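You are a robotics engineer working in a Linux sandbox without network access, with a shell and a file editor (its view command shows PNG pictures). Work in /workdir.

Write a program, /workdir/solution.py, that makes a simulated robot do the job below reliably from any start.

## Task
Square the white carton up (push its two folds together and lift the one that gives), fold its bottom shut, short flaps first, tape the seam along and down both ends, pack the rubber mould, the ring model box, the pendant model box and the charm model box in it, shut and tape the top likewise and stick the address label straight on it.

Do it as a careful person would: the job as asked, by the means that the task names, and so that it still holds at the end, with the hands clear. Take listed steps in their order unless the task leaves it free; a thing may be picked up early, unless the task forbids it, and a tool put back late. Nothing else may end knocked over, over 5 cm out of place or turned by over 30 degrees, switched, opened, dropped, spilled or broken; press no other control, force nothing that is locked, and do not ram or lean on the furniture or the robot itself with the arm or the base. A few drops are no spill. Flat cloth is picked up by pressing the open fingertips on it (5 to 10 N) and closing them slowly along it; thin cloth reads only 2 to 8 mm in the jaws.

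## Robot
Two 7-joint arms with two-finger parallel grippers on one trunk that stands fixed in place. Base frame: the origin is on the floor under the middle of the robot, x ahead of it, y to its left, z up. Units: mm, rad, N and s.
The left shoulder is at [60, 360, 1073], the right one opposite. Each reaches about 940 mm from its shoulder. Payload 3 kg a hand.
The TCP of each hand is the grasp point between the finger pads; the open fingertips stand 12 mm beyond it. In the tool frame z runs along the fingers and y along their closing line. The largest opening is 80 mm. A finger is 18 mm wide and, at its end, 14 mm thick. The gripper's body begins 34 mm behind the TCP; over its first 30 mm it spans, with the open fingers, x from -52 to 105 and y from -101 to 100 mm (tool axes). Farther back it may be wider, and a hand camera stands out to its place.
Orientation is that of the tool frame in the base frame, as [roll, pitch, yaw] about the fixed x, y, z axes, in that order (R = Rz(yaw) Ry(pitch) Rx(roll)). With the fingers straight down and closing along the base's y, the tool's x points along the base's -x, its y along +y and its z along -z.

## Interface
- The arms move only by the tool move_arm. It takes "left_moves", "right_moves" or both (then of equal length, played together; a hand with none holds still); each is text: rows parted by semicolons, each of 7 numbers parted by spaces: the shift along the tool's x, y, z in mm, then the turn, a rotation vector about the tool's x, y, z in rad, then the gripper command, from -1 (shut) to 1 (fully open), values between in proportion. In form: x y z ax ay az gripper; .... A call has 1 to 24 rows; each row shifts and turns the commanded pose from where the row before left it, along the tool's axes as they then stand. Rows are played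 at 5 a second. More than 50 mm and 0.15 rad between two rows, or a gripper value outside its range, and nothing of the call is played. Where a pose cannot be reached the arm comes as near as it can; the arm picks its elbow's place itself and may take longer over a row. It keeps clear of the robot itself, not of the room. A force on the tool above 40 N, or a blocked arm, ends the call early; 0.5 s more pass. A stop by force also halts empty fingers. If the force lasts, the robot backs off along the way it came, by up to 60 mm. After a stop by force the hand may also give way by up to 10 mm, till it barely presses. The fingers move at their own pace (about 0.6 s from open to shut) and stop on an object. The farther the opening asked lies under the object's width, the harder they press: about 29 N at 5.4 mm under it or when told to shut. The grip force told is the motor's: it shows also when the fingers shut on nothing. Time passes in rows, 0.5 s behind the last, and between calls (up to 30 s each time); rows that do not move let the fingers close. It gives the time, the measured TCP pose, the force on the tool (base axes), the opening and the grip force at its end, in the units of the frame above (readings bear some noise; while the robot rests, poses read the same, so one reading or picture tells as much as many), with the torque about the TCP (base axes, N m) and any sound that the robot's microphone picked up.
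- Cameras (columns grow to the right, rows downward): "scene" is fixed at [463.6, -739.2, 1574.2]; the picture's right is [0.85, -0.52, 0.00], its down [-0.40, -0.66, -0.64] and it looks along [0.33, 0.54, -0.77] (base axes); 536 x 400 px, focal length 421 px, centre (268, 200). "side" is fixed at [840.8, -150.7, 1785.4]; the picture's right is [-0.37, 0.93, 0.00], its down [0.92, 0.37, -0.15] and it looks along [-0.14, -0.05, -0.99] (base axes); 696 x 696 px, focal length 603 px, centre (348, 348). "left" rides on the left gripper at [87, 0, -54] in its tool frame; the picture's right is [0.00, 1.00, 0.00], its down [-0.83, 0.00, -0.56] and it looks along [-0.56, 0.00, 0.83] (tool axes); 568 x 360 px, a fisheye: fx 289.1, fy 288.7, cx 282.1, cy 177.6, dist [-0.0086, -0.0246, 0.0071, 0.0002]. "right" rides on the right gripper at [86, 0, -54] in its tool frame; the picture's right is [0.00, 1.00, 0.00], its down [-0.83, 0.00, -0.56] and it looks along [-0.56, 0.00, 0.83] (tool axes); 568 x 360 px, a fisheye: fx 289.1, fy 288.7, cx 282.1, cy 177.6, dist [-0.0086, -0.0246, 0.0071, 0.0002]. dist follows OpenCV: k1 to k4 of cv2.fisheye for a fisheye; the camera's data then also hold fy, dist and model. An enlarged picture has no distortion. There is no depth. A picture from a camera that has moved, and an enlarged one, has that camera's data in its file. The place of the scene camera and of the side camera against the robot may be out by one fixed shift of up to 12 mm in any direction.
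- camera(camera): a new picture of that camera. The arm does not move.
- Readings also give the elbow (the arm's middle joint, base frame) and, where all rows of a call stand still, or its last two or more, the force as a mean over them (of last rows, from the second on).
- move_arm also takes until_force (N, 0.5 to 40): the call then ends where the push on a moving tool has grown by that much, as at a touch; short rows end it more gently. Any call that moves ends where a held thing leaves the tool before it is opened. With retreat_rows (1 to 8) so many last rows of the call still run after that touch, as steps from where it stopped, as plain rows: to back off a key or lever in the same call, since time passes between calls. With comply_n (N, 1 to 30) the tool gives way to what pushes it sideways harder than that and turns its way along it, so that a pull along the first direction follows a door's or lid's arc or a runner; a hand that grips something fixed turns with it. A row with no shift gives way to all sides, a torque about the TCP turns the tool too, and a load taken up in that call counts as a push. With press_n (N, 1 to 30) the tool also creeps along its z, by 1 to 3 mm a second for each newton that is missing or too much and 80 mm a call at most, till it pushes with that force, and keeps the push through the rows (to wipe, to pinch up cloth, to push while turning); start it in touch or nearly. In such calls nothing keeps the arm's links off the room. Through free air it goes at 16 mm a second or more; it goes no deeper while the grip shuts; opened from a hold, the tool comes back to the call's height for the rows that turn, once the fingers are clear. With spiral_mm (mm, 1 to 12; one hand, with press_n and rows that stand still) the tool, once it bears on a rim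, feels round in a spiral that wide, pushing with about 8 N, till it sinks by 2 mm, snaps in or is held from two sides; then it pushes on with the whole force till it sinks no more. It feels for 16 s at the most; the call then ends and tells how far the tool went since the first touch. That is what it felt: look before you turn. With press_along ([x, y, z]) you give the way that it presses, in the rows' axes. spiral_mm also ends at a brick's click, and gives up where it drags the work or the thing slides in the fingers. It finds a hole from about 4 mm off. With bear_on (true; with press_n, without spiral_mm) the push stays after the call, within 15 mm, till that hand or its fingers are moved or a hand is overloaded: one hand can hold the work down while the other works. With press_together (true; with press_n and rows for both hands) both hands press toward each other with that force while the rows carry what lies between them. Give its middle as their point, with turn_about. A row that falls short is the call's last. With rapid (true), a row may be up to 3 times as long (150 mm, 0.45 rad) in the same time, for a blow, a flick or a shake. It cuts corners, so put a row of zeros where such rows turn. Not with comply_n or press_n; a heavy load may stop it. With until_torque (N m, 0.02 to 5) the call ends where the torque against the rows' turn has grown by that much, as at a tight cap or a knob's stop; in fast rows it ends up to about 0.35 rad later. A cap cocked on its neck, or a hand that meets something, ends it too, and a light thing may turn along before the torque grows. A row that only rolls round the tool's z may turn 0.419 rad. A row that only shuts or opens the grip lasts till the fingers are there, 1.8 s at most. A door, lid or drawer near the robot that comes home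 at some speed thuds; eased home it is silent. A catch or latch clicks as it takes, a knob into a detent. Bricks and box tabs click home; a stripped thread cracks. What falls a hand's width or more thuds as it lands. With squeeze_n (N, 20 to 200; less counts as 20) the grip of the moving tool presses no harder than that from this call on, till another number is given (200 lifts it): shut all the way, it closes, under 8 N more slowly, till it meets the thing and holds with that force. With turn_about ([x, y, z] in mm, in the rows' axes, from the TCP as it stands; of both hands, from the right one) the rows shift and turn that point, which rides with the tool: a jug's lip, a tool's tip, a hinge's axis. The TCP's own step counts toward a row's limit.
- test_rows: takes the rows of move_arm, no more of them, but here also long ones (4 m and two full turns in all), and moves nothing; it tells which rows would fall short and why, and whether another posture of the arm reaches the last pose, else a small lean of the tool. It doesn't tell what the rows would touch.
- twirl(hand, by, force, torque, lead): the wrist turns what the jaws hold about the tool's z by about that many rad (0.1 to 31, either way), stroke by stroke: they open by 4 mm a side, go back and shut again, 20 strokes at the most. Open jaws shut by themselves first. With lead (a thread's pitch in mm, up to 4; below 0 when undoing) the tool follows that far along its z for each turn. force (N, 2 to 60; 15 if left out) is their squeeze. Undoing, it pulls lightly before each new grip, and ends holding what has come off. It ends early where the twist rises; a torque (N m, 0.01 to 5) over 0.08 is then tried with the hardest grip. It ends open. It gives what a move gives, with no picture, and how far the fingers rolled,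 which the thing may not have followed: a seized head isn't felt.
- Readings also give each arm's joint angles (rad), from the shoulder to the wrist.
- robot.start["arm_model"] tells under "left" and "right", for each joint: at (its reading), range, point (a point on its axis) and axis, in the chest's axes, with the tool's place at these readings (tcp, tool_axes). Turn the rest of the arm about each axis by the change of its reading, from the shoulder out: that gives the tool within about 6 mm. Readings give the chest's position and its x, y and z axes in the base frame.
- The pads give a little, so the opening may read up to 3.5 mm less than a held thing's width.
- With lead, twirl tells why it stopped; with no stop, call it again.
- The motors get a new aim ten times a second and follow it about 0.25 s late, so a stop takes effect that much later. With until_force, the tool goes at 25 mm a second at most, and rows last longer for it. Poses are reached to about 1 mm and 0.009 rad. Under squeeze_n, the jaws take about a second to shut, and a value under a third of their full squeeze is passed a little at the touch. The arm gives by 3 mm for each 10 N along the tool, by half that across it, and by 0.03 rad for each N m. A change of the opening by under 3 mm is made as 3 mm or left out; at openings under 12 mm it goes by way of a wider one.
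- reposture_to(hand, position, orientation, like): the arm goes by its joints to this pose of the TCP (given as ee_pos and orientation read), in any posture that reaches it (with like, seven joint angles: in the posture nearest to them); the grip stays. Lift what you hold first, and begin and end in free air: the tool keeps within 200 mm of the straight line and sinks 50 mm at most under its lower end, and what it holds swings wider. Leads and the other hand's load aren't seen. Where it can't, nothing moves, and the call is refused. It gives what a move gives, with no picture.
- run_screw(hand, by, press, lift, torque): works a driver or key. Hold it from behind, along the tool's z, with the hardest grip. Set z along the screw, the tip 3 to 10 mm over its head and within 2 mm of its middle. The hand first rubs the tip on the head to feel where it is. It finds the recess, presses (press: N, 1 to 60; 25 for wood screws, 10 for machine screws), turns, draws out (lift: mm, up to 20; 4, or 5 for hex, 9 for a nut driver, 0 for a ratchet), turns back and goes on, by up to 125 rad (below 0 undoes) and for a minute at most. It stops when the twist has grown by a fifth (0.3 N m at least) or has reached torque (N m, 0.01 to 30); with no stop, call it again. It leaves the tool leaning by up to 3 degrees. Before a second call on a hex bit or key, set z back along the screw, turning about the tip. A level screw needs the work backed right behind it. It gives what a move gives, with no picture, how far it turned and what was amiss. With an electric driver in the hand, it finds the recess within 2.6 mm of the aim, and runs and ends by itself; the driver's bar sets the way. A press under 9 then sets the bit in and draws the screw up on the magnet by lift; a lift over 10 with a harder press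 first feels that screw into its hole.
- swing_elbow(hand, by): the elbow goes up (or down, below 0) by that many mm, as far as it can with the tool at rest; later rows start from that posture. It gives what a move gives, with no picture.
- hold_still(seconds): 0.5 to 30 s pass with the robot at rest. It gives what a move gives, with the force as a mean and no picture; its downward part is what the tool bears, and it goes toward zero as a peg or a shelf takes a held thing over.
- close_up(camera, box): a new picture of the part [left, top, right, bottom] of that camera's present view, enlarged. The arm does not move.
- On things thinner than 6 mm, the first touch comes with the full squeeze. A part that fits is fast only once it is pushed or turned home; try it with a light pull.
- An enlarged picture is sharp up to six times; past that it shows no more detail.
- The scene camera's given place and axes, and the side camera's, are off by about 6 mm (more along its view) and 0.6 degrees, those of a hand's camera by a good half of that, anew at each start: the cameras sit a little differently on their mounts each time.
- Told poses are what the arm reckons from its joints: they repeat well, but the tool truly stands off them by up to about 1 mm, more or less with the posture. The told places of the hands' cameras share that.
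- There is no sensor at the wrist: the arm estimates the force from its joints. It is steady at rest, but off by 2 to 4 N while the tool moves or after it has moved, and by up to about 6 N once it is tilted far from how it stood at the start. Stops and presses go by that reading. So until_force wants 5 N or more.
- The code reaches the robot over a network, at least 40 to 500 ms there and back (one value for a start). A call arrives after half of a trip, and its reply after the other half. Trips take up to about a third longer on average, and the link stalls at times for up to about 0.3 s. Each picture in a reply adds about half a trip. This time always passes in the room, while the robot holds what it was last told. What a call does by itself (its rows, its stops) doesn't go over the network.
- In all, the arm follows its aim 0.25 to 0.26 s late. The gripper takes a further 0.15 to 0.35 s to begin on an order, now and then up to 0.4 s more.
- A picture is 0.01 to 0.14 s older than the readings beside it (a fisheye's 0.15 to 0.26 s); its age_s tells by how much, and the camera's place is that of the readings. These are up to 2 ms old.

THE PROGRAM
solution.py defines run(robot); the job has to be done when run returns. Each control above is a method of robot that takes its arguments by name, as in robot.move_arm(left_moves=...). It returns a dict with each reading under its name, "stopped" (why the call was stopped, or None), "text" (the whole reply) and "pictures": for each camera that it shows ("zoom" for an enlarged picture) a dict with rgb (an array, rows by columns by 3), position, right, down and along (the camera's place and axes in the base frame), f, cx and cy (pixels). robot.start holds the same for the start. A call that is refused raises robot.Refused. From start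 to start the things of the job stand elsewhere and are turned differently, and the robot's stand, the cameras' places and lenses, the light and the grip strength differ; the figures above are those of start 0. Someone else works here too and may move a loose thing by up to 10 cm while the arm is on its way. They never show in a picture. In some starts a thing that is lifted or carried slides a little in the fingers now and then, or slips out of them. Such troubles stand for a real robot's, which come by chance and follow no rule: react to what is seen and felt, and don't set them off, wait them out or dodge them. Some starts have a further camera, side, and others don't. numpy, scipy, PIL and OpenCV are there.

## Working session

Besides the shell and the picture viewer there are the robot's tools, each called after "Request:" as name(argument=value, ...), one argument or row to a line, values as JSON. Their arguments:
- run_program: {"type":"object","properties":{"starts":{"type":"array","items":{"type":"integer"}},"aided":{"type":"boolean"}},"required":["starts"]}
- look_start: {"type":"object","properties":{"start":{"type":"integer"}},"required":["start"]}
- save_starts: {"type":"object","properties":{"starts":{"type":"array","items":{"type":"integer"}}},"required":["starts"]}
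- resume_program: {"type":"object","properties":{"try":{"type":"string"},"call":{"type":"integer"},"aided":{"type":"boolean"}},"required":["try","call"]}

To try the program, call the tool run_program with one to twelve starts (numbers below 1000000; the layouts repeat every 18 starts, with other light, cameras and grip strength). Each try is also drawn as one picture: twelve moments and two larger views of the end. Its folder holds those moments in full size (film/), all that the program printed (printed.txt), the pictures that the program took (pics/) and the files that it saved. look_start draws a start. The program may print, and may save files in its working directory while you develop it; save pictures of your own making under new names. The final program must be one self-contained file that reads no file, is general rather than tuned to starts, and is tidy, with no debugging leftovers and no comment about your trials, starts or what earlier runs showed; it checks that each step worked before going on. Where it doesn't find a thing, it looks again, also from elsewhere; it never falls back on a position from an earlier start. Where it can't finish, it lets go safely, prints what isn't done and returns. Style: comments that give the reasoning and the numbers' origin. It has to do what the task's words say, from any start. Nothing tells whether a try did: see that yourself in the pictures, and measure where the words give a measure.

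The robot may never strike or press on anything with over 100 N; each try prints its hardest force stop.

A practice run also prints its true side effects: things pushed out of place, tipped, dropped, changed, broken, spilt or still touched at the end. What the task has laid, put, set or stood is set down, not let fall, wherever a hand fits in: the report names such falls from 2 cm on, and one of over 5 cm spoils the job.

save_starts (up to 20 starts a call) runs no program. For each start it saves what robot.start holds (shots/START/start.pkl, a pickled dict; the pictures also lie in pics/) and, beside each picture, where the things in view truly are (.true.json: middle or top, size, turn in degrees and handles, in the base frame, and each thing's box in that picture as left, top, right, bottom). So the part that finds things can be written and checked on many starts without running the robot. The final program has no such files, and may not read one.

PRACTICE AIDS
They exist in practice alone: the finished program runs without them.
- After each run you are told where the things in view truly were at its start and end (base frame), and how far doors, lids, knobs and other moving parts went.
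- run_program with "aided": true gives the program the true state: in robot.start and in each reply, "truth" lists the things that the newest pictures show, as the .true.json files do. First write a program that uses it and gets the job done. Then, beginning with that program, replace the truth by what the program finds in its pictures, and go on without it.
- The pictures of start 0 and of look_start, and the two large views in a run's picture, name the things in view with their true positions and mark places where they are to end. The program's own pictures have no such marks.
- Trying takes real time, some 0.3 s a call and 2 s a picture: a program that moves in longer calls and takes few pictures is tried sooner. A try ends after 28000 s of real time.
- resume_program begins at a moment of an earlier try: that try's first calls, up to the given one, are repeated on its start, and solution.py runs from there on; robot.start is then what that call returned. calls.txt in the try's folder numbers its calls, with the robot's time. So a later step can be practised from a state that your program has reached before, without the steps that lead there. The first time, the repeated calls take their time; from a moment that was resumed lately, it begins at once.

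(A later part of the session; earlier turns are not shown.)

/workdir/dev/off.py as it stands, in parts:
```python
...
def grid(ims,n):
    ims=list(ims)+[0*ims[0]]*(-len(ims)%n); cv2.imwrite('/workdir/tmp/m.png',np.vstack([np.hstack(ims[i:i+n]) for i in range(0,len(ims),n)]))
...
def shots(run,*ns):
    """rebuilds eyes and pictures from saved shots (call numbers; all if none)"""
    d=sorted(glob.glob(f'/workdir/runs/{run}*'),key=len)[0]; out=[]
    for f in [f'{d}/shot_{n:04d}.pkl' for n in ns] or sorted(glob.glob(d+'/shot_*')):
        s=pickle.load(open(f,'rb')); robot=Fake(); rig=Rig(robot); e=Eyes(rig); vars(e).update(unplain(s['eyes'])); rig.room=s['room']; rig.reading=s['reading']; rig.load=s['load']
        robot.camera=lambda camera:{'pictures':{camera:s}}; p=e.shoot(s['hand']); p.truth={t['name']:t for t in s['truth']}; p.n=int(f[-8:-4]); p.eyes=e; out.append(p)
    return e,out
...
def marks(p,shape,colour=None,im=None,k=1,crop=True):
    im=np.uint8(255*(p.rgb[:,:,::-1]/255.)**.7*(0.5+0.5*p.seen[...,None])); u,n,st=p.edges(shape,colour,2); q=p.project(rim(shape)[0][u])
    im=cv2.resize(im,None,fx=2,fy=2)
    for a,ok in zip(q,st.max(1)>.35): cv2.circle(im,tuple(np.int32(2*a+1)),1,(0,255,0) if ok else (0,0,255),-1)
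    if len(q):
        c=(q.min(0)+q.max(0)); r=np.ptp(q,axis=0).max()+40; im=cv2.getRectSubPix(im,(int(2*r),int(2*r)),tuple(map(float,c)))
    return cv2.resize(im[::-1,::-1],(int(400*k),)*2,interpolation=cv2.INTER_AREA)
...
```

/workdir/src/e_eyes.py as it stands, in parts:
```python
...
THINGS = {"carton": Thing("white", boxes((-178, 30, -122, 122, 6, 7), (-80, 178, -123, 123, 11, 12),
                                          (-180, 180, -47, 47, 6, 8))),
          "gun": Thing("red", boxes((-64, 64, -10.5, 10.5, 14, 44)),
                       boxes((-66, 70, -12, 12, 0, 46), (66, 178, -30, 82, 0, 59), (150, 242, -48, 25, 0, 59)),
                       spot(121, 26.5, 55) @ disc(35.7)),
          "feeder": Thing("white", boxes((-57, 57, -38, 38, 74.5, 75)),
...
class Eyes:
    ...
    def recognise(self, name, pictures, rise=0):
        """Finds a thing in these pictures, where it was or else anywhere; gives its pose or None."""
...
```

Request:
run_program(
  starts=[1,2,4,8,10,13],
  aided=true,
)

```text
start 1: the program ran to its end; ended at 114 s after 56 calls; force stops 0; side effects: none; picture: runs/081_start1/film.png
truly, at the start (base frame, mm): white carton middle [669.0, -246.0, 742.0], turned -101.0 degrees; rubber mould middle [746.0, 132.0, 750.0], turned 62.0 degrees; white carton inside top [628.0, -238.0, 818.0], turned -101.0 degrees; ring model box middle [506.0, -6.0, 758.0], turned -138.0 degrees; pendant model box middle [529.0, 130.0, 755.0], turned 177.0 degrees; charm model box middle [598.0, -23.0, 755.0], turned 115.0 degrees; address label middle [750.0, 8.0, 815.0], turned -99.0 degrees; white carton front bottom flap middle [585.0, -229.0, 742.0], turned to 0.0 degrees (shut 90.0, open 0.0); white carton back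 bottom flap middle [556.0, -376.0, 751.0], turned to 0.0 degrees (shut 90.0, open 0.0); white carton left bottom flap middle [594.0, -200.0, 748.0], turned to 0.0 degrees (shut 90.0, open 0.0); white carton right bottom flap middle [554.0, -407.0, 744.0], turned to -0.0 degrees (shut 90.0, open 0.0); white carton back wall middle [640.0, -393.0, 751.0], turned to 178.0 degrees (shut 90.0, open 0.0); white carton left wall middle [675.0, -216.0, 748.0], turned to 2.0 degrees (shut 90.0, open 0.0); white carton right wall middle [635.0, -423.0, 744.0], turned to 2.0 degrees (shut 90.0, open 0.0); label feeder middle [776.0, 4.0, 777.0], turned -99.0 degrees; white carton left top flap middle [756.0, -232.0, 748.0], turned to 0.0 degrees (shut 90.0, open 0.0)
truly, at the end (base frame, mm): rubber mould middle [746.0, 132.0, 750.0], turned 62.0 degrees; white carton inside top [512.0, -258.0, 818.0], turned -102.0 degrees; ring model box middle [506.0, -6.0, 758.0], turned -138.0 degrees; pendant model box middle [529.0, 130.0, 755.0], turned 177.0 degrees; charm model box middle [598.0, -23.0, 755.0], turned 115.0 degrees; address label middle [750.0, 8.0, 815.0], turned -99.0 degrees; white carton back wall middle [521.0, -413.0, 751.0], turned to 178.0 degrees (shut 90.0, open 0.0); white carton left wall middle [560.0, -237.0, 748.0], turned to 2.0 degrees (shut 90.0, open 0.0); white carton back bottom flap middle [437.0, -395.0, 751.0], turned to 0.0 degrees (shut 90.0, open 0.0); white carton right wall middle [515.0, -443.0, 744.0], turned to 2.0 degrees (shut 90.0, open 0.0); white carton back top flap middle [606.0, -432.0, 751.0], turned to 0.0 degrees (shut 90.0, open 0.0); white carton front bottom flap middle [469.0, -248.0, 742.0], turned to 0.0 degrees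 (shut 90.0, open 0.0); white carton front top flap middle [638.0, -285.0, 742.0], turned to 0.0 degrees (shut 90.0, open 0.0); white carton left bottom flap middle [479.0, -220.0, 748.0], turned to 0.0 degrees (shut 90.0, open 0.0); white carton right bottom flap middle [434.0, -425.0, 744.0], turned to -0.0 degrees (shut 90.0, open 0.0); white carton left top flap middle [640.0, -255.0, 748.0], turned to 0.0 degrees (shut 90.0, open 0.0)
truly, parts that move: white carton front bottom flap turns from 90 (shut) to 0 (open) degrees: 0 at the start, 0 to 0 on the way, 0 at the end; white carton back bottom flap turns from 90 (shut) to 0 (open) degrees: 0 at the start, 0 to 0 on the way, 0 at the end; white carton left bottom flap turns from 90 (shut) to 0 (open) degrees: 0 at the start, 0 to 0 on the way, 0 at the end; white carton right bottom flap turns from 90 (shut) to 0 (open) degrees: -0 at the start, -0 to -0 on the way, -0 at the end; white carton back wall turns from 90 (shut) to 0 (open) degrees: 178 at the start, 178 to 178 on the way, 178 at the end; white carton left wall turns from 90 (shut) to 0 (open) degrees: 2 at the start, 2 to 2 on the way, 2 at the end; white carton right wall turns from 90 (shut) to 0 (open) degrees: 2 at the start, 2 to 2 on the way, 2 at the end; white carton left top flap turns from 90 (shut) to 0 (open) degrees: 0 at the start, 0 to 0 on the way, 0 at the end

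start 2: the program ran to its end; ended at 105 s after 68 calls; force stops 0; side effects: none; picture: runs/081_start2/film.png
truly, at the start (base frame, mm): white carton middle [540.0, -135.0, 742.0], turned -65.0 degrees; rubber mould middle [586.0, 121.0, 750.0], turned -176.0 degrees; white carton inside top [502.0, -153.0, 818.0], turned -65.0 degrees; ring model box middle [472.0, 45.0, 758.0], turned -29.0 degrees; pendant model box middle [541.0, 205.0, 755.0], turned 1.0 degrees; charm model box middle [476.0, 132.0, 755.0], turned 164.0 degrees; address label middle [700.0, 172.0, 815.0], turned -83.0 degrees; white carton back bottom flap middle [525.0, -308.0, 751.0], turned to 0.0 degrees (shut 90.0, open 0.0); white carton front bottom flap middle [462.0, -172.0, 742.0], turned to 0.0 degrees (shut 90.0, open 0.0); white carton left bottom flap middle [453.0, -143.0, 748.0], turned to 0.0 degrees (shut 90.0, open 0.0); white carton back wall middle [604.0, -271.0, 751.0], turned to 178.0 degrees (shut 90.0, open 0.0); white carton left wall middle [527.0, -108.0, 748.0], turned to 2.0 degrees (shut 90.0, open 0.0); label feeder middle [726.0, 175.0, 777.0], turned -83.0 degrees; white carton left top flap middle [602.0, -73.0, 748.0], turned to 0.0 degrees (shut 90.0, open 0.0); white carton back top flap middle [682.0, -234.0, 751.0], turned to 0.0 degrees (shut 90.0, open 0.0); white carton front top flap middle [618.0, -99.0, 742.0], turned to 0.0 degrees (shut 90.0, open 0.0)
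truly, at the end (base frame, mm): white carton middle [561.0, -212.0, 742.0], turned -114.0 degrees; rubber mould middle [586.0, 121.0, 750.0], turned -176.0 degrees; white carton inside top [523.0, -195.0, 818.0], turned -114.0 degrees; ring model box middle [472.0, 45.0, 758.0], turned -29.0 degrees; pendant model box middle [541.0, 205.0, 755.0], turned 1.0 degrees; charm model box middle [476.0, 132.0, 755.0], turned 164.0 degrees; address label middle [700.0, 172.0, 815.0], turned -83.0 degrees; white carton back wall middle [502.0, -349.0, 751.0], turned to 178.0 degrees (shut 90.0, open 0.0); white carton left wall middle [573.0, -184.0, 748.0], turned to 2.0 degrees (shut 90.0, open 0.0); white carton back bottom flap middle [422.0, -315.0, 751.0], turned to 0.0 degrees (shut 90.0, open 0.0); white carton back top flap middle [581.0, -384.0, 751.0], turned to 0.0 degrees (shut 90.0, open 0.0); white carton front bottom flap middle [482.0, -178.0, 742.0], turned to 0.0 degrees (shut 90.0, open 0.0); white carton front top flap middle [641.0, -246.0, 742.0], turned to 0.0 degrees (shut 90.0, open 0.0); white carton left bottom flap middle [498.0, -151.0, 748.0], turned to 0.0 degrees (shut 90.0, open 0.0); white carton right bottom flap middle [414.0, -344.0, 744.0], turned to -0.0 degrees (shut 90.0, open 0.0); white carton left top flap middle [649.0, -217.0, 748.0], turned to 0.0 degrees (shut 90.0, open 0.0)
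truly, parts that move: white carton back bottom flap turns from 90 (shut) to 0 (open) degrees: 0 at the start, 0 to 0 on the way, 0 at the end; white carton front bottom flap turns from 90 (shut) to 0 (open) degrees: 0 at the start, 0 to 0 on the way, 0 at the end; white carton left bottom flap turns from 90 (shut) to 0 (open) degrees: 0 at the start, 0 to 0 on the way, 0 at the end; white carton back wall turns from 90 (shut) to 0 (open) degrees: 178 at the start, 178 to 178 on the way, 178 at the end; white carton left wall turns from 90 (shut) to 0 (open) degrees: 2 at the start, 2 to 2 on the way, 2 at the end; white carton left top flap turns from 90 (shut) to 0 (open) degrees: 0 at the start, 0 to 0 on the way, 0 at the end; white carton back top flap turns from 90 (shut) to 0 (open) degrees: 0 at the start, 0 to 0 on the way, 0 at the end; white carton front top flap turns from 90 (shut) to 0 (open) degrees: 0 at the start, 0 to 0 on the way, 0 at the end

start 4: the program ran to its end; ended at 131 s after 80 calls; force stops 0; side effects: none; picture: runs/081_start4/film.png
truly, at the start (base frame, mm): white carton middle [550.0, -173.0, 742.0], turned -27.0 degrees; rubber mould middle [526.0, 73.0, 750.0], turned 163.0 degrees; white carton inside top [531.0, -211.0, 818.0], turned -27.0 degrees; ring model box middle [442.0, 94.0, 758.0], turned -19.0 degrees; pendant model box middle [493.0, 306.0, 755.0], turned -137.0 degrees; charm model box middle [530.0, 208.0, 755.0], turned -31.0 degrees; address label middle [657.0, 210.0, 815.0], turned -115.0 degrees; white carton left bottom flap middle [486.0, -233.0, 748.0], turned to 0.0 degrees (shut 90.0, open 0.0); white carton front bottom flap middle [511.0, -250.0, 742.0], turned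 to 0.0 degrees (shut 90.0, open 0.0); white carton left wall middle [523.0, -160.0, 748.0], turned to 2.0 degrees (shut 90.0, open 0.0); label feeder middle [681.0, 199.0, 777.0], turned -115.0 degrees; white carton left top flap middle [560.0, -86.0, 748.0], turned to 0.0 degrees (shut 90.0, open 0.0); white carton back bottom flap middle [645.0, -318.0, 751.0], turned to 0.0 degrees (shut 90.0, open 0.0); white carton front top flap middle [589.0, -96.0, 742.0], turned to 0.0 degrees (shut 90.0, open 0.0); white carton back wall middle [684.0, -240.0, 751.0], turned to 178.0 degrees (shut 90.0, open 0.0); white carton right bottom flap middle [674.0, -328.0, 744.0], turned to -0.0 degrees (shut 90.0, open 0.0)
truly, at the end (base frame, mm): white carton middle [529.0, -190.0, 742.0], turned -113.0 degrees; rubber mould middle [526.0, 73.0, 750.0], turned 163.0 degrees; white carton inside top [490.0, -174.0, 818.0], turned -113.0 degrees; ring model box middle [442.0, 94.0, 758.0], turned -19.0 degrees; pendant model box middle [493.0, 306.0, 755.0], turned -137.0 degrees; charm model box middle [530.0, 208.0, 755.0], turned -31.0 degrees; address label middle [657.0, 210.0, 815.0], turned -115.0 degrees; white carton back wall middle [471.0, -328.0, 751.0], turned to 178.0 degrees (shut 90.0, open 0.0); white carton left wall middle [541.0, -162.0, 748.0], turned to 2.0 degrees (shut 90.0, open 0.0); white carton back bottom flap middle [392.0, -295.0, 751.0], turned to 0.0 degrees (shut 90.0, open 0.0); white carton right wall middle [460.0, -356.0, 744.0], turned to 2.0 degrees (shut 90.0, open 0.0); white carton back top flap middle [551.0, -362.0, 751.0], turned to 0.0 degrees (shut 90.0, open 0.0); white carton front bottom flap middle [449.0, -157.0, 742.0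], turned to 0.0 degrees (shut 90.0, open 0.0); white carton front top flap middle [609.0, -223.0, 742.0], turned to 0.0 degrees (shut 90.0, open 0.0); white carton left bottom flap middle [465.0, -131.0, 748.0], turned to 0.0 degrees (shut 90.0, open 0.0); white carton right bottom flap middle [384.0, -324.0, 744.0], turned to -0.0 degrees (shut 90.0, open 0.0)
truly, parts that move: white carton left bottom flap turns from 90 (shut) to 0 (open) degrees: 0 at the start, 0 to 0 on the way, 0 at the end; white carton front bottom flap turns from 90 (shut) to 0 (open) degrees: 0 at the start, 0 to 0 on the way, 0 at the end; white carton left wall turns from 90 (shut) to 0 (open) degrees: 2 at the start, 2 to 2 on the way, 2 at the end; white carton left top flap turns from 90 (shut) to 0 (open) degrees: 0 at the start, 0 to 0 on the way, 0 at the end; white carton back bottom flap turns from 90 (shut) to 0 (open) degrees: 0 at the start, 0 to 0 on the way, 0 at the end; white carton front top flap turns from 90 (shut) to 0 (open) degrees: 0 at the start, 0 to 0 on the way, 0 at the end; white carton back wall turns from 90 (shut) to 0 (open) degrees: 178 at the start, 178 to 178 on the way, 178 at the end; white carton right bottom flap turns from 90 (shut) to 0 (open) degrees: -0 at the start, -0 to -0 on the way, -0 at the end

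start 8: the program ran to its end; ended at 159 s after 87 calls; force stops 0; side effects: none; picture: runs/081_start8/film.png
truly, at the start (base frame, mm): white carton middle [574.0, -265.0, 742.0], turned -105.0 degrees; rubber mould middle [511.0, -22.0, 750.0], turned -22.0 degrees; white carton inside top [533.0, -254.0, 818.0], turned -105.0 degrees; ring model box middle [541.0, 145.0, 758.0], turned -176.0 degrees; pendant model box middle [446.0, 103.0, 755.0], turned -177.0 degrees; charm model box middle [692.0, 109.0, 755.0], turned 31.0 degrees; address label middle [702.0, -20.0, 815.0], turned -111.0 degrees; white carton back wall middle [534.0, -410.0, 751.0], turned to 178.0 degrees (shut 90.0, open 0.0); white carton back bottom flap middle [451.0, -387.0, 751.0], turned to 0.0 degrees (shut 90.0, open 0.0); white carton back top flap middle [618.0, -432.0, 751.0], turned to 0.0 degrees (shut 90.0, open 0.0); white carton front bottom flap middle [490.0, -243.0, 742.0], turned to 0.0 degrees (shut 90.0, open 0.0); white carton left wall middle [581.0, -236.0, 748.0], turned to 2.0 degrees (shut 90.0, open 0.0); white carton left bottom flap middle [502.0, -214.0, 748.0], turned to 0.0 degrees (shut 90.0, open 0.0); white carton front top flap middle [657.0, -288.0, 742.0], turned to 0.0 degrees (shut 90.0, open 0.0); white carton left top flap middle [661.0, -258.0, 748.0], turned to 0.0 degrees (shut 90.0, open 0.0); label feeder middle [726.0, -29.0, 777.0], turned -111.0 degrees
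truly, at the end (base frame, mm): white carton middle [495.0, -87.0, 742.0], turned -96.0 degrees; rubber mould middle [780.0, 191.0, 750.0], turned -21.0 degrees; white carton inside top [454.0, -82.0, 818.0], turned -96.0 degrees; ring model box middle [541.0, 145.0, 758.0], turned -176.0 degrees; pendant model box middle [446.0, 103.0, 755.0], turned -177.0 degrees; charm model box middle [692.0, 109.0, 755.0], turned 31.0 degrees; address label middle [702.0, -20.0, 815.0], turned -111.0 degrees; white carton back wall middle [479.0, -236.0, 751.0], turned to 178.0 degrees (shut 90.0, open 0.0); white carton left wall middle [499.0, -57.0, 748.0], turned to 2.0 degrees (shut 90.0, open 0.0); white carton back bottom flap middle [393.0, -226.0, 751.0], turned to 0.0 degrees (shut 90.0, open 0.0); white carton back top flap middle [564.0, -245.0, 751.0], turned to 0.0 degrees (shut 90.0, open 0.0); white carton front bottom flap middle [410.0, -77.0, 742.0], turned to 0.0 degrees (shut 90.0, open 0.0); white carton front top flap middle [581.0, -96.0, 742.0], turned to 0.0 degrees (shut 90.0, open 0.0); white carton left bottom flap middle [417.0, -47.0, 748.0], turned to 0.0 degrees (shut 90.0, open 0.0); white carton left top flap middle [581.0, -66.0, 748.0], turned to 0.0 degrees (shut 90.0, open 0.0); label feeder middle [726.0, -29.0, 777.0], turned -111.0 degrees
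truly, parts that move: white carton back wall turns from 90 (shut) to 0 (open) degrees: 178 at the start, 178 to 178 on the way, 178 at the end; white carton back bottom flap turns from 90 (shut) to 0 (open) degrees: 0 at the start, 0 to 0 on the way, 0 at the end; white carton back top flap turns from 90 (shut) to 0 (open) degrees: 0 at the start, 0 to 0 on the way, 0 at the end; white carton front bottom flap turns from 90 (shut) to 0 (open) degrees: 0 at the start, 0 to 0 on the way, 0 at the end; white carton left wall turns from 90 (shut) to 0 (open) degrees: 2 at the start, 2 to 2 on the way, 2 at the end; white carton left bottom flap turns from 90 (shut) to 0 (open) degrees: 0 at the start, 0 to 0 on the way, 0 at the end; white carton front top flap turns from 90 (shut) to 0 (open) degrees: 0 at the start, 0 to 0 on the way, 0 at the end; white carton left top flap turns from 90 (shut) to 0 (open) degrees: 0 at the start, 0 to 0 on the way, 0 at the end

start 10: the program ran to its end; ended at 199 s after 117 calls; force stops 0; side effects: none; picture: runs/081_start10/film.png
truly, at the start (base frame, mm): white carton middle [652.0, -209.0, 742.0], turned -97.0 degrees; rubber mould middle [643.0, 147.0, 750.0], turned 69.0 degrees; white carton inside top [610.0, -204.0, 818.0], turned -97.0 degrees; ring model box middle [468.0, -210.0, 758.0], turned 70.0 degrees; pendant model box middle [528.0, 21.0, 755.0], turned -179.0 degrees; charm model box middle [401.0, -49.0, 755.0], turned 125.0 degrees; address label middle [665.0, -14.0, 815.0], turned -71.0 degrees; white carton back bottom flap middle [548.0, -347.0, 751.0], turned to 0.0 degrees (shut 90.0, open 0.0); white carton right bottom flap middle [549.0, -378.0, 744.0], turned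 to -0.0 degrees (shut 90.0, open 0.0); label feeder middle [690.0, -6.0, 777.0], turned -71.0 degrees; white carton front bottom flap middle [566.0, -199.0, 742.0], turned to 0.0 degrees (shut 90.0, open 0.0); white carton back wall middle [634.0, -358.0, 751.0], turned to 178.0 degrees (shut 90.0, open 0.0); white carton left bottom flap middle [573.0, -169.0, 748.0], turned to 0.0 degrees (shut 90.0, open 0.0); white carton right wall middle [631.0, -388.0, 744.0], turned to 2.0 degrees (shut 90.0, open 0.0); white carton left wall middle [655.0, -179.0, 748.0], turned to 2.0 degrees (shut 90.0, open 0.0); white carton back top flap middle [720.0, -368.0, 751.0], turned to 0.0 degrees (shut 90.0, open 0.0)
truly, at the end (base frame, mm): rubber mould middle [643.0, 147.0, 750.0], turned 69.0 degrees; white carton inside top [424.0, -45.0, 818.0], turned -98.0 degrees; ring model box middle [440.0, 231.0, 758.0], turned 72.0 degrees; pendant model box middle [719.0, 229.0, 755.0], turned -179.0 degrees; charm model box middle [800.0, 130.0, 755.0], turned 80.0 degrees; address label middle [665.0, -14.0, 815.0], turned -71.0 degrees; white carton back wall middle [444.0, -200.0, 751.0], turned to 178.0 degrees (shut 90.0, open 0.0); white carton left wall middle [470.0, -22.0, 748.0], turned to 2.0 degrees (shut 90.0, open 0.0); white carton back bottom flap middle [359.0, -188.0, 751.0], turned to 0.0 degrees (shut 90.0, open 0.0); white carton right wall middle [440.0, -230.0, 744.0], turned to 2.0 degrees (shut 90.0, open 0.0); white carton front bottom flap middle [380.0, -39.0, 742.0], turned to 0.0 degrees (shut 90.0, open 0.0); white carton back top flap middle [530.0, -212.0, 751.0], turned to 0.0 degrees (shut 90.0, open 0.0); white carton front top flap middle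 [551.0, -64.0, 742.0], turned to 0.0 degrees (shut 90.0, open 0.0); white carton left bottom flap middle [388.0, -10.0, 748.0], turned to 0.0 degrees (shut 90.0, open 0.0); white carton left top flap middle [552.0, -33.0, 748.0], turned to 0.0 degrees (shut 90.0, open 0.0); white carton right bottom flap middle [358.0, -218.0, 744.0], turned to -0.0 degrees (shut 90.0, open 0.0)
truly, parts that move: white carton back bottom flap turns from 90 (shut) to 0 (open) degrees: 0 at the start, 0 to 0 on the way, 0 at the end; white carton right bottom flap turns from 90 (shut) to 0 (open) degrees: -0 at the start, -0 to -0 on the way, -0 at the end; white carton front bottom flap turns from 90 (shut) to 0 (open) degrees: 0 at the start, 0 to 0 on the way, 0 at the end; white carton back wall turns from 90 (shut) to 0 (open) degrees: 178 at the start, 178 to 178 on the way, 178 at the end; white carton left bottom flap turns from 90 (shut) to 0 (open) degrees: 0 at the start, 0 to 0 on the way, 0 at the end; white carton right wall turns from 90 (shut) to 0 (open) degrees: 2 at the start, 2 to 2 on the way, 2 at the end; white carton left wall turns from 90 (shut) to 0 (open) degrees: 2 at the start, 2 to 2 on the way, 2 at the end; white carton back top flap turns from 90 (shut) to 0 (open) degrees: 0 at the start, 0 to 0 on the way, 0 at the end

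start 13: the program ran to its end; ended at 96 s after 57 calls; force stops 0; side effects: none; picture: runs/081_start13/film.png
truly, at the start (base frame, mm): white carton middle [541.0, -111.0, 742.0], turned -96.0 degrees; rubber mould middle [510.0, 80.0, 750.0], turned 19.0 degrees; white carton inside top [500.0, -107.0, 818.0], turned -96.0 degrees; ring model box middle [417.0, 76.0, 758.0], turned 2.0 degrees; pendant model box middle [506.0, 281.0, 755.0], turned 59.0 degrees; charm model box middle [623.0, 258.0, 755.0], turned -105.0 degrees; address label middle [719.0, 113.0, 815.0], turned -61.0 degrees; white carton left wall middle [544.0, -81.0, 748.0], turned to 2.0 degrees (shut 90.0, open 0.0); white carton back wall middle [526.0, -261.0, 751.0], turned to 178.0 degrees (shut 90.0, open 0.0); white carton front top flap middle [627.0, -120.0, 742.0], turned to 0.0 degrees (shut 90.0, open 0.0); white carton left top flap middle [626.0, -90.0, 748.0], turned to 0.0 degrees (shut 90.0, open 0.0); white carton back top flap middle [612.0, -269.0, 751.0], turned to 0.0 degrees (shut 90.0, open 0.0); white carton front bottom flap middle [456.0, -103.0, 742.0], turned to 0.0 degrees (shut 90.0, open 0.0); white carton left bottom flap middle [462.0, -73.0, 748.0], turned to 0.0 degrees (shut 90.0, open 0.0); white carton back bottom flap middle [440.0, -252.0, 751.0], turned to 0.0 degrees (shut 90.0, open 0.0); white carton right wall middle [523.0, -291.0, 744.0], turned to 2.0 degrees (shut 90.0, open 0.0)
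truly, at the end (base frame, mm): white carton middle [501.0, -129.0, 742.0], turned -102.0 degrees; rubber mould middle [510.0, 80.0, 750.0], turned 19.0 degrees; white carton inside top [460.0, -120.0, 818.0], turned -102.0 degrees; ring model box middle [417.0, 76.0, 758.0], turned 2.0 degrees; pendant model box middle [506.0, 281.0, 755.0], turned 59.0 degrees; charm model box middle [623.0, 258.0, 755.0], turned -105.0 degrees; address label middle [719.0, 113.0, 815.0], turned -61.0 degrees; white carton back wall middle [471.0, -276.0, 751.0], turned to 178.0 degrees (shut 90.0, open 0.0); white carton left wall middle [507.0, -100.0, 748.0], turned to 2.0 degrees (shut 90.0, open 0.0); white carton back bottom flap middle [386.0, -258.0, 751.0], turned to 0.0 degrees (shut 90.0, open 0.0); white carton right wall middle [465.0, -305.0, 744.0], turned to 2.0 degrees (shut 90.0, open 0.0); white carton back top flap middle [555.0, -293.0, 751.0], turned to 0.0 degrees (shut 90.0, open 0.0); white carton front bottom flap middle [417.0, -111.0, 742.0], turned to 0.0 degrees (shut 90.0, open 0.0); white carton front top flap middle [586.0, -147.0, 742.0], turned to 0.0 degrees (shut 90.0, open 0.0); white carton left bottom flap middle [427.0, -83.0, 748.0], turned to 0.0 degrees (shut 90.0, open 0.0); white carton left top flap middle [588.0, -116.0, 748.0], turned to 0.0 degrees (shut 90.0, open 0.0)
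truly, parts that move: white carton left wall turns from 90 (shut) to 0 (open) degrees: 2 at the start, 2 to 2 on the way, 2 at the end; white carton back wall turns from 90 (shut) to 0 (open) degrees: 178 at the start, 178 to 178 on the way, 178 at the end; white carton front top flap turns from 90 (shut) to 0 (open) degrees: 0 at the start, 0 to 0 on the way, 0 at the end; white carton left top flap turns from 90 (shut) to 0 (open) degrees: 0 at the start, 0 to 0 on the way, 0 at the end; white carton back top flap turns from 90 (shut) to 0 (open) degrees: 0 at the start, 0 to 0 on the way, 0 at the end; white carton front bottom flap turns from 90 (shut) to 0 (open) degrees: 0 at the start, 0 to 0 on the way, 0 at the end; white carton left bottom flap turns from 90 (shut) to 0 (open) degrees: 0 at the start, 0 to 0 on the way, 0 at the end; white carton back bottom flap turns from 90 (shut) to 0 (open) degrees: 0 at the start, 0 to 0 on the way, 0 at the end
```

```bash
cd /workdir; for d in runs/081*; do echo $d; grep -n '^==' $d/log.txt | tail -1; tail -12 $d/log.txt | cut -c1-190; done
```

```text
runs/081_start1
9:== 2 square the carton up #53 t=109
  see carton #45 [ 654.2 -319.6  740.1] -100.9 moved 0.9 0.0 q72/5 
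  see carton #53 [ 539.5 -340.8  740.1] -102.3 moved 7.1 0.3 q75/5 
== 2 square the carton up #53 t=109
#54 Traceback (most recent call last):
    t=time.time(); print('==',i,name,'#%d'%robot.n,'t=%.0f'%job.rig.reading['time']); step()
    self.take_stand({hand: [beside(hand, 110)] + [squaring(hand, a) for a in OPENING] for hand in HANDS}, 50)
    self.rig.travel(hand, carton @ sparse(path))
    raise Trouble("the %s arm cannot reach its work" % hand)
<run_path>.Trouble: the left arm cannot reach its work

fail t=113 l p[ 420.   379.8 1179.8] F[0.2 0.3 0.8] o49.9 | r p[ 531.9 -339.3  889.9] F[-0.1 -0.6  0.1] o80.0
  T v01_fail lw=2
runs/081_start10
17:== 2 square the carton up #114 t=196
  see carton #106 [ 639.9 -282.4  740. ] -96.5 moved 1.0 0.1 q75/5 
  see carton #114 [ 453.1 -125.2  740. ] -97.9 moved 7.7 1.9 q84/1 
== 2 square the carton up #114 t=196
#115 Traceback (most recent call last):
    t=time.time(); print('==',i,name,'#%d'%robot.n,'t=%.0f'%job.rig.reading['time']); step()
    self.take_stand({hand: [beside(hand, 110)] + [squaring(hand, a) for a in OPENING] for hand in HANDS}, 50)
    self.rig.travel(hand, carton @ sparse(path))
    raise Trouble("the %s arm cannot reach its work" % hand)
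<run_path>.Trouble: the left arm cannot reach its work

fail t=198 l p[ 420.1  379.8 1180.1] F[ 1.1 -0.3 -1.5] o50.0 | r p[ 447.7 -120.8  891.1] F[-0.4  0.8  0.3] o79.9
  T v01_fail lw=2
runs/081_start13
9:== 2 square the carton up #54 t=94
  see carton #46 [ 530.8 -183.3  740.3] -95.6 moved 3.2 0.1 q93/1 
  see carton #54 [ 486.  -199.8  740.3] -101.9 moved 3.5 0.1 q89/1 
== 2 square the carton up #54 t=94
#55 Traceback (most recent call last):
    t=time.time(); print('==',i,name,'#%d'%robot.n,'t=%.0f'%job.rig.reading['time']); step()
    self.take_stand({hand: [beside(hand, 110)] + [squaring(hand, a) for a in OPENING] for hand in HANDS}, 50)
    self.rig.travel(hand, carton @ sparse(path))
    raise Trouble("the %s arm cannot reach its work" % hand)
<run_path>.Trouble: the left arm cannot reach its work

fail t=95 l p[ 420.6  379.8 1180.5] F[1.2 0.4 0.8] o50.0 | r p[ 483.  -200.9  890.8] F[-0.1  0.3 -0.2] o80.0
  T v01_fail carton [501, -129, 742] y-102.0 t0 lw=2
runs/081_start2
10:== 2 square the carton up #65 t=103
  see carton #57 [ 531.8 -279.3  739.9] -109.8 moved 0.9 0.2 q93/1 
  see carton #65 [ 529.  -281.7  739.9] -113.5 moved 2.3 0.5 q79/1 
== 2 square the carton up #65 t=103
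#66 Traceback (most recent call last):
    t=time.time(); print('==',i,name,'#%d'%robot.n,'t=%.0f'%job.rig.reading['time']); step()
    self.take_stand({hand: [beside(hand, 110)] + [squaring(hand, a) for a in OPENING] for hand in HANDS}, 50)
    self.rig.travel(hand, carton @ sparse(path))
    raise Trouble("the %s arm cannot reach its work" % hand)
<run_path>.Trouble: the left arm cannot reach its work

fail t=105 l p[ 420.1  380.  1180.6] F[-0.1  0.8 -0.1] o50.1 | r p[ 527.4 -280.4  890.5] F[-2.2  0.8 -0.3] o80.1
  T v01_fail carton [561, -212, 742] y-114.0 t0 lw=2
runs/081_start4
13:== 2 square the carton up #77 t=129
  see carton #70 [ 499.5 -262.   739.9] -109.2 moved 3.7 0.4 q73/5 
  see carton #77 [ 500.7 -261.9  739.9] -112.8 moved 3.7 1.2 q76/1 
== 2 square the carton up #77 t=129
#78 Traceback (most recent call last):
    t=time.time(); print('==',i,name,'#%d'%robot.n,'t=%.0f'%job.rig.reading['time']); step()
    self.take_stand({hand: [beside(hand, 110)] + [squaring(hand, a) for a in OPENING] for hand in HANDS}, 50)
    self.rig.travel(hand, carton @ sparse(path))
    raise Trouble("the %s arm cannot reach its work" % hand)
<run_path>.Trouble: the left arm cannot reach its work

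fail t=131 l p[ 419.9  379.6 1180. ] F[2.6 0.7 1.1] o49.9 | r p[ 497.3 -260.6  891.7] F[ 0.  -0.2 -0.3] o80.0
  T v01_fail carton [529, -190, 742] y-113.0 t0 lw=2
runs/081_start8
13:== 2 square the carton up #84 t=155
  see carton #76 [ 488.6 -167.8  740.2] -98.9 moved 0.8 0.2 q78/1 
  see carton #84 [ 487.2 -160.9  740.2] -96.2 moved 2.3 0.2 q79/1 
== 2 square the carton up #84 t=155
#85 Traceback (most recent call last):
    t=time.time(); print('==',i,name,'#%d'%robot.n,'t=%.0f'%job.rig.reading['time']); step()
    self.take_stand({hand: [beside(hand, 110)] + [squaring(hand, a) for a in OPENING] for hand in HANDS}, 50)
    self.rig.travel(hand, carton @ sparse(path))
    raise Trouble("the %s arm cannot reach its work" % hand)
<run_path>.Trouble: the left arm cannot reach its work

fail t=158 l p[ 420.1  379.2 1180.3] F[ 0.4  2.  -1.3] o50.0 | r p[ 484.6 -160.2  889.7] F[-0.2 -0.3 -0.4] o80.0
  T v01_fail carton [495, -87, 742] y-96.0 t0 lw=2
```

```bash
cd /workdir && cat dev/off.py | head -70; cat runs/081_start2/log.txt runs/081_start4/log.txt runs/081_start10/log.txt | grep -v '^    \|^$' | cut -c1-150
```

```text
import glob,pickle,time
exec(''.join(open(f).read() for f in sorted(glob.glob('/workdir/src/*.py'))))
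np.set_printoptions(suppress=True,linewidth=200,precision=2)
START=pickle.load(open('/workdir/shots/13/start.pkl','rb'))
ARMS={h:Arm(START,h) for h in HANDS}
TABLE=boxes((365,1200,-1500,1500,0,740))[0]
def rate(h,paths,tries=48,blocks=None):
    return ARMS[h].postures(subdivide(paths,50,.2),blocks or [TABLE],tries)
SURV=(0,2,3,5,6,7,9,10,12,14)
def truth(s):
    import json
    T={t['name']:t for f in glob.glob(f'/workdir/shots/{s%18}/pics/*.true.json') for t in json.load(open(f))['things']}
    if s%18==7: T['white carton']=dict(centre=[744,-300,742],yaw=-127)
    return T
PAL={'bench':(40,70,110),'white':(255,255,255),'dark':(60,60,60),'green':(0,200,0),'red':(0,0,255),'blue':(255,60,0),'amber':(0,200,255)}
def classes(p): return np.uint8(sum(p.colours[k][...,None]*np.array(v) for k,v in PAL.items())*p.seen[...,None])

class Fake:
    class Refused(Exception): pass
    def __init__(s): s.start=START
def replay(f):
    """runs Eyes.survey on saved pictures"""
    D=pickle.load(open(f,'rb')); robot=Fake(); rig=Rig(robot); eyes=Eyes(rig); T={}
    def look_round(h):
        out=[]
        for d in D:
            if d['hand']==h:
                rig.reading=d['reading']; robot.camera=lambda camera:{'pictures':{h:d}}; out.append(eyes.shoot(h)); T.update({t['name']:t for t in d['truth'] or []})
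        return out
    eyes.look_round=look_round; rig.park=rig.shift=lambda *a,**k:0; rig.travel=lambda h,*p:p[0]; rig.touch=lambda *a:Pose(vec(0,0,752.5))
    eyes.survey(); return eyes,T
def drawroom(room,extra=(),name=''):
    im=np.full((330,480,3),255,np.uint8); px=lambda P:np.int32(np.stack([(520-P[...,1])/2.9,(1200-P[...,0])/2.9],-1))
    for n,sh in room.items():
        for c in sh: cv2.fillConvexPoly(im,cv2.convexHull(px(c)),{'bench':(170,200,230),'neighbours':(220,220,220),'carton':(255,255,255),'leaflet':(150,150,150),'feeder':(0,0,0)}.get(n) or PAL[THINGS[n].colour])
    for sh,col in extra:
        for c in sh: cv2.polylines(im,[cv2.convexHull(px(c))],True,col)
    cv2.putText(im,str(name),(3,20),0,.7,(0,0,255),2); return im
def grid(ims,n):
    ims=list(ims)+[0*ims[0]]*(-len(ims)%n); cv2.imwrite('/workdir/tmp/m.png',np.vstack([np.hstack(ims[i:i+n]) for i in range(0,len(ims),n)]))
def overlay(p,shapes,im=None):
    im=p.rgb[:,:,::-1].copy() if im is None else im; im=np.uint8(im*(0.5+0.5*p.seen[...,None]))
    for sh in shapes: cv2.drawContours(im,cv2.findContours(np.uint8(p.outline(sh)),cv2.RETR_EXTERNAL,1)[0],-1,(255,0,255))
    return im[::-1,::-1]
def world(s):
    d=pickle.load(open(f'/workdir/tmp/rooms/{s}.pkl','rb')); rig=Rig(Fake()); e=Eyes(rig); rig.room=d['room']; e.places={n:Pose(*v) for n,v in d['places'].items()}; e.front,e.right,e.left=d['edges']; e.top=740
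    return rig,e,Planner(rig,e)
def unplain(o):
    if isinstance(o,tuple) and len(o)==3 and isinstance(o[0],str) and o[0]=='@P': return Pose(o[1],o[2])
    if isinstance(o,dict): return {k:unplain(v) for k,v in o.items()}
    if isinstance(o,list): return [unplain(v) for v in o]
    return o
def shots(run,*ns):
    """rebuilds eyes and pictures from saved shots (call numbers; all if none)"""
    d=sorted(glob.glob(f'/workdir/runs/{run}*'),key=len)[0]; out=[]
    for f in [f'{d}/shot_{n:04d}.pkl' for n in ns] or sorted(glob.glob(d+'/shot_*')):
        s=pickle.load(open(f,'rb')); robot=Fake(); rig=Rig(robot); e=Eyes(rig); vars(e).update(unplain(s['eyes'])); rig.room=s['room']; rig.reading=s['reading']; rig.load=s['load']
        robot.camera=lambda camera:{'pictures':{camera:s}}; p=e.shoot(s['hand']); p.truth={t['name']:t for t in s['truth']}; p.n=int(f[-8:-4]); p.eyes=e; out.append(p)
    return e,out
def half(im,k=.6): return cv2.resize(im,None,fx=k,fy=k,interpolation=cv2.INTER_AREA)
def marks(p,shape,colour=None,im=None,k=1,crop=True):
    im=np.uint8(255*(p.rgb[:,:,::-1]/255.)**.7*(0.5+0.5*p.seen[...,None])); u,n,st=p.edges(shape,colour,2); q=p.project(rim(shape)[0][u])
    im=cv2.resize(im,None,fx=2,fy=2)
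    for a,ok in zip(q,st.max(1)>.35): cv2.circle(im,tuple(np.int32(2*a+1)),1,(0,255,0) if ok else (0,0,255),-1)
    if len(q):
        c=(q.min(0)+q.max(0)); r=np.ptp(q,axis=0).max()+40; im=cv2.getRectSubPix(im,(int(2*r),int(2*r)),tuple(map(float,c)))
    return cv2.resize(im[::-1,::-1],(int(400*k),)*2,interpolation=cv2.INTER_AREA)
def truestate(T,near):
    """true centre, yaw, skew, flap angles by name"""
    W={n.split()[2]:t for n,t in T.items() if n.endswith(' wall')}
== 0 find the things #0 t=0
   hop left True d0.74 err 0.16 1.8s [0.58 0.01 0.07 1.93 0.07 1.19 1.67]
   hop right True d0.45 err 0.02 15.4s [ 0.46  0.26 -0.6   2.19  0.58  0.85 -1.29]
== 1 make room for the carton #39 t=60
  site [ 528. -280.  740.] -114  [0.25 0.25 0.06] 18s
  see carton #47 [ 569.9 -203.6  739.9] -64.9 moved 0.7 0.0 q73/5 
  see carton #54 [ 532.1 -280.2  739.9] -110.0 moved 4.6 4.0 q92/1 
  see carton #57 [ 531.8 -279.3  739.9] -109.8 moved 0.9 0.2 q93/1 
  see carton #65 [ 529.  -281.7  739.9] -113.5 moved 2.3 0.5 q79/1 
== 2 square the carton up #65 t=103
#66 Traceback (most recent call last):
<run_path>.Trouble: the left arm cannot reach its work
fail t=105 l p[ 420.1  380.  1180.6] F[-0.1  0.8 -0.1] o50.1 | r p[ 527.4 -280.4  890.5] F[-2.2  0.8 -0.3] o80.1
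  T v01_fail carton [561, -212, 742] y-114.0 t0 lw=2
== 0 find the things #0 t=0
   hop left True d0.74 err 0.17 1.8s [0.57 0.01 0.08 1.93 0.07 1.19 1.67]
   hop right True d0.58 err 0.03 14.8s [ 0.3   0.22 -0.45  2.18  0.45  0.83 -1.17]
== 1 make room for the carton #39 t=60
  site [ 498. -260.  740.] -114  [0.24 0.24 0.07] 20s
   hop left True d0.61 err 0.02 14.4s [-0.3  -0.35  0.22  2.16  0.2   1.31 -0.86]
  see carton #46 [ 615.2 -208.4  739.9] -26.8 moved 1.5 0.2 q72/5 
  see carton #55 [ 510.9 -265.2  739.9] -89.0 moved 14.3 25.0 q68/5 
  see carton #60 [ 510.  -265.5  739.9] -88.4 moved 0.9 0.6 q72/5 
  see carton #67 [ 503.2 -261.6  739.9] -109.6 moved 5.9 4.4 q61/5 
  see carton #70 [ 499.5 -262.   739.9] -109.2 moved 3.7 0.4 q73/5 
  see carton #77 [ 500.7 -261.9  739.9] -112.8 moved 3.7 1.2 q76/1 
== 2 square the carton up #77 t=129
#78 Traceback (most recent call last):
<run_path>.Trouble: the left arm cannot reach its work
fail t=131 l p[ 419.9  379.6 1180. ] F[2.6 0.7 1.1] o49.9 | r p[ 497.3 -260.6  891.7] F[ 0.  -0.2 -0.3] o80.0
  T v01_fail carton [529, -190, 742] y-113.0 t0 lw=2
== 0 find the things #0 t=0
   hop left True d0.72 err 0.23 1.8s [ 0.82  0.01 -0.17  1.94  0.08  1.19  1.67]
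   hop right True d0.59 err 0.01 14.9s [-0.4   0.14  0.17  2.01 -0.17  1.06 -1.15]
== 1 make room for the carton #41 t=65
  site [ 448. -120.  740.] -96  [0.25 0.25 0.25] 30s
  see ring #49 [ 467.7 -211.1  740. ] -110.1 moved 2.5 2.4 q82/1 true [468.0, -210.0, 758.0] 70.0
  aside ring model box 15.0 155
  see ring #62 [438.8 231.  740. ] -108.0 moved 1.5 0.2 q82/1 true [440.0, 231.0, 758.0] 72.0
  see pendant #67 [529.1  20.5 740. ] 0.9 moved 2.8 0.2 q80/1 true [528.0, 21.0, 755.0] -179.0
  aside pendant model box 15.0 115
  see pendant #79 [719.7 228.3 740. ] 0.5 moved 1.7 0.2 q80/1 true [719.0, 229.0, 755.0] -179.0
  see charm #82 [400.8 -49.1 740. ] -54.6 moved 1.8 0.1 q80/1 true [401.0, -49.0, 755.0] 125.0
  aside charm model box 15.0 46
  see charm #97 [799.2 128.3 740. ] -99.8 moved 1.8 0.1 q80/1 true [800.0, 130.0, 755.0] 80.0
  see carton #106 [ 639.9 -282.4  740. ] -96.5 moved 1.0 0.1 q75/5 
  see carton #114 [ 453.1 -125.2  740. ] -97.9 moved 7.7 1.9 q84/1 
== 2 square the carton up #114 t=196
#115 Traceback (most recent call last):
<run_path>.Trouble: the left arm cannot reach its work
fail t=198 l p[ 420.1  379.8 1180.1] F[ 1.1 -0.3 -1.5] o50.0 | r p[ 447.7 -120.8  891.1] F[-0.4  0.8  0.3] o79.9
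  T v01_fail lw=2
```

```bash
cd /workdir; grep -h 'hop' runs/0[5-8]*/log.txt | awk '{t=$7; sub("s","",t); if (t+0>6 || $3=="False") print}' | sort | uniq -c | head -40; sed -n 30,42p runs/081_start4/calls.txt | cut -c1-260
```

```text
      1    hop left True d0.52 err 0.01 10.5s [ 0.03  0.49  0.45  1.7  -0.31  1.13 -1.25]
      1    hop left True d0.52 err 0.03 12.2s [-0.42 -0.15  0.76  2.06 -0.09  1.27 -0.12]
      1    hop left True d0.58 err 0.01 11.9s [-1.41  0.87  2.02  2.24 -0.62  1.27  0.28]
      1    hop left True d0.60 err 0.04 15.7s [ 0.03 -0.03  0.48  1.91 -0.23  1.3   0.08]
      1    hop left True d0.61 err 0.02 13.5s [-0.29 -0.35  0.22  2.16  0.2   1.31 -0.86]
      1    hop left True d0.61 err 0.02 14.4s [-0.3  -0.35  0.22  2.16  0.2   1.31 -0.86]
      1    hop left True d0.62 err 0.02 13.9s [-0.26 -0.35  0.19  2.16  0.19  1.31 -0.85]
      1    hop left True d0.78 err 0.01 6.9s [ 0.02  0.15  0.61  1.85 -0.44  1.33  0.17]
      1    hop left True d0.78 err 0.01 8.8s [ 0.02  0.15  0.61  1.85 -0.44  1.33  0.17]
      1    hop right False d0.07 err 0.07 0.0s [-0.17  0.18  0.29  1.86 -0.03  1.07 -1.25]
      1    hop right False d0.09 err 0.09 0.0s [-0.18  0.13  0.29  1.91 -0.    1.06 -1.25]
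      1    hop right False d0.11 err 0.11 0.0s [-0.11  0.23  0.28  1.83 -0.07  1.09 -1.24]
      2    hop right False d0.12 err 0.12 0.0s [-0.11  0.23  0.28  1.83 -0.07  1.09 -1.24]
      1    hop right False d0.18 err 0.18 0.0s [-0.19  0.05  0.27  1.99  0.07  1.03 -1.26]
      2    hop right False d0.19 err 0.19 0.0s [-0.11  0.23  0.28  1.83 -0.07  1.09 -1.24]
      2    hop right False d0.35 err 0.35 0.0s [-0.11  0.23  0.28  1.83 -0.07  1.09 -1.24]
      1    hop right False d0.69 err 0.69 0.0s [-0.11  0.23  0.28  1.83 -0.07  1.09 -1.24]
      1    hop right True d0.35 err 0.07 15.1s [-0.21 -0.12  0.22  2.17  0.19  1.   -1.27]
      1    hop right True d0.45 err 0.02 15.4s [ 0.46  0.26 -0.6   2.19  0.58  0.85 -1.29]
      1    hop right True d0.46 err 0.03 14.3s [ 0.55 -0.19 -0.99  2.4  -0.03  0.93 -0.5 ]
      1    hop right True d0.46 err 0.04 15.3s [ 0.2   0.25 -0.49  2.19  0.55  0.84 -1.42]
      1    hop right True d0.47 err 0.00 16.0s [ 0.05  0.25 -0.35  2.12  0.39  0.83 -1.28]
      1    hop right True d0.55 err 0.03 15.6s [ 0.34  0.23 -0.51  2.17  0.46  0.82 -1.21]
      1    hop right True d0.57 err 0.04 13.3s [ 0.29  0.27 -0.43  2.11  0.46  0.86 -1.18]
      1    hop right True d0.58 err 0.03 14.8s [ 0.3   0.22 -0.45  2.18  0.45  0.83 -1.17]
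      1    hop right True d0.59 err 0.01 14.9s [-0.4   0.14  0.17  2.01 -0.17  1.06 -1.15]
30 32.7 s camera
31 34.6 s reposture_to
32 36.4 s reposture_to
33 37.2 s move_arm
34 37.3 s camera
35 52.0 s reposture_to
36 53.6 s reposture_to
37 54.4 s move_arm
38 58.3 s move_arm
39 59.8 s move_arm
40 74.2 s reposture_to
41 75.9 s reposture_to
42 76.7 s move_arm
```

```bash
cd /workdir && export OMP_NUM_THREADS=1 && cat > tmp/q.py <<'E'
exec(open('dev/off.py').read())
ims=[]
for run,ns in (('081_start4',(46,55,67,70)),('081_start2',(47,54)),('081_start1',(45,53))):
    e,ps=shots(run,*ns)
    for p in ps:
        r=p.eyes.recognise('carton',[p]); ims.append(marks(p,r@THINGS['carton'].shape,'white'))
grid(ims,4)
E
python3 tmp/q.py
```

```text
(no output)
```

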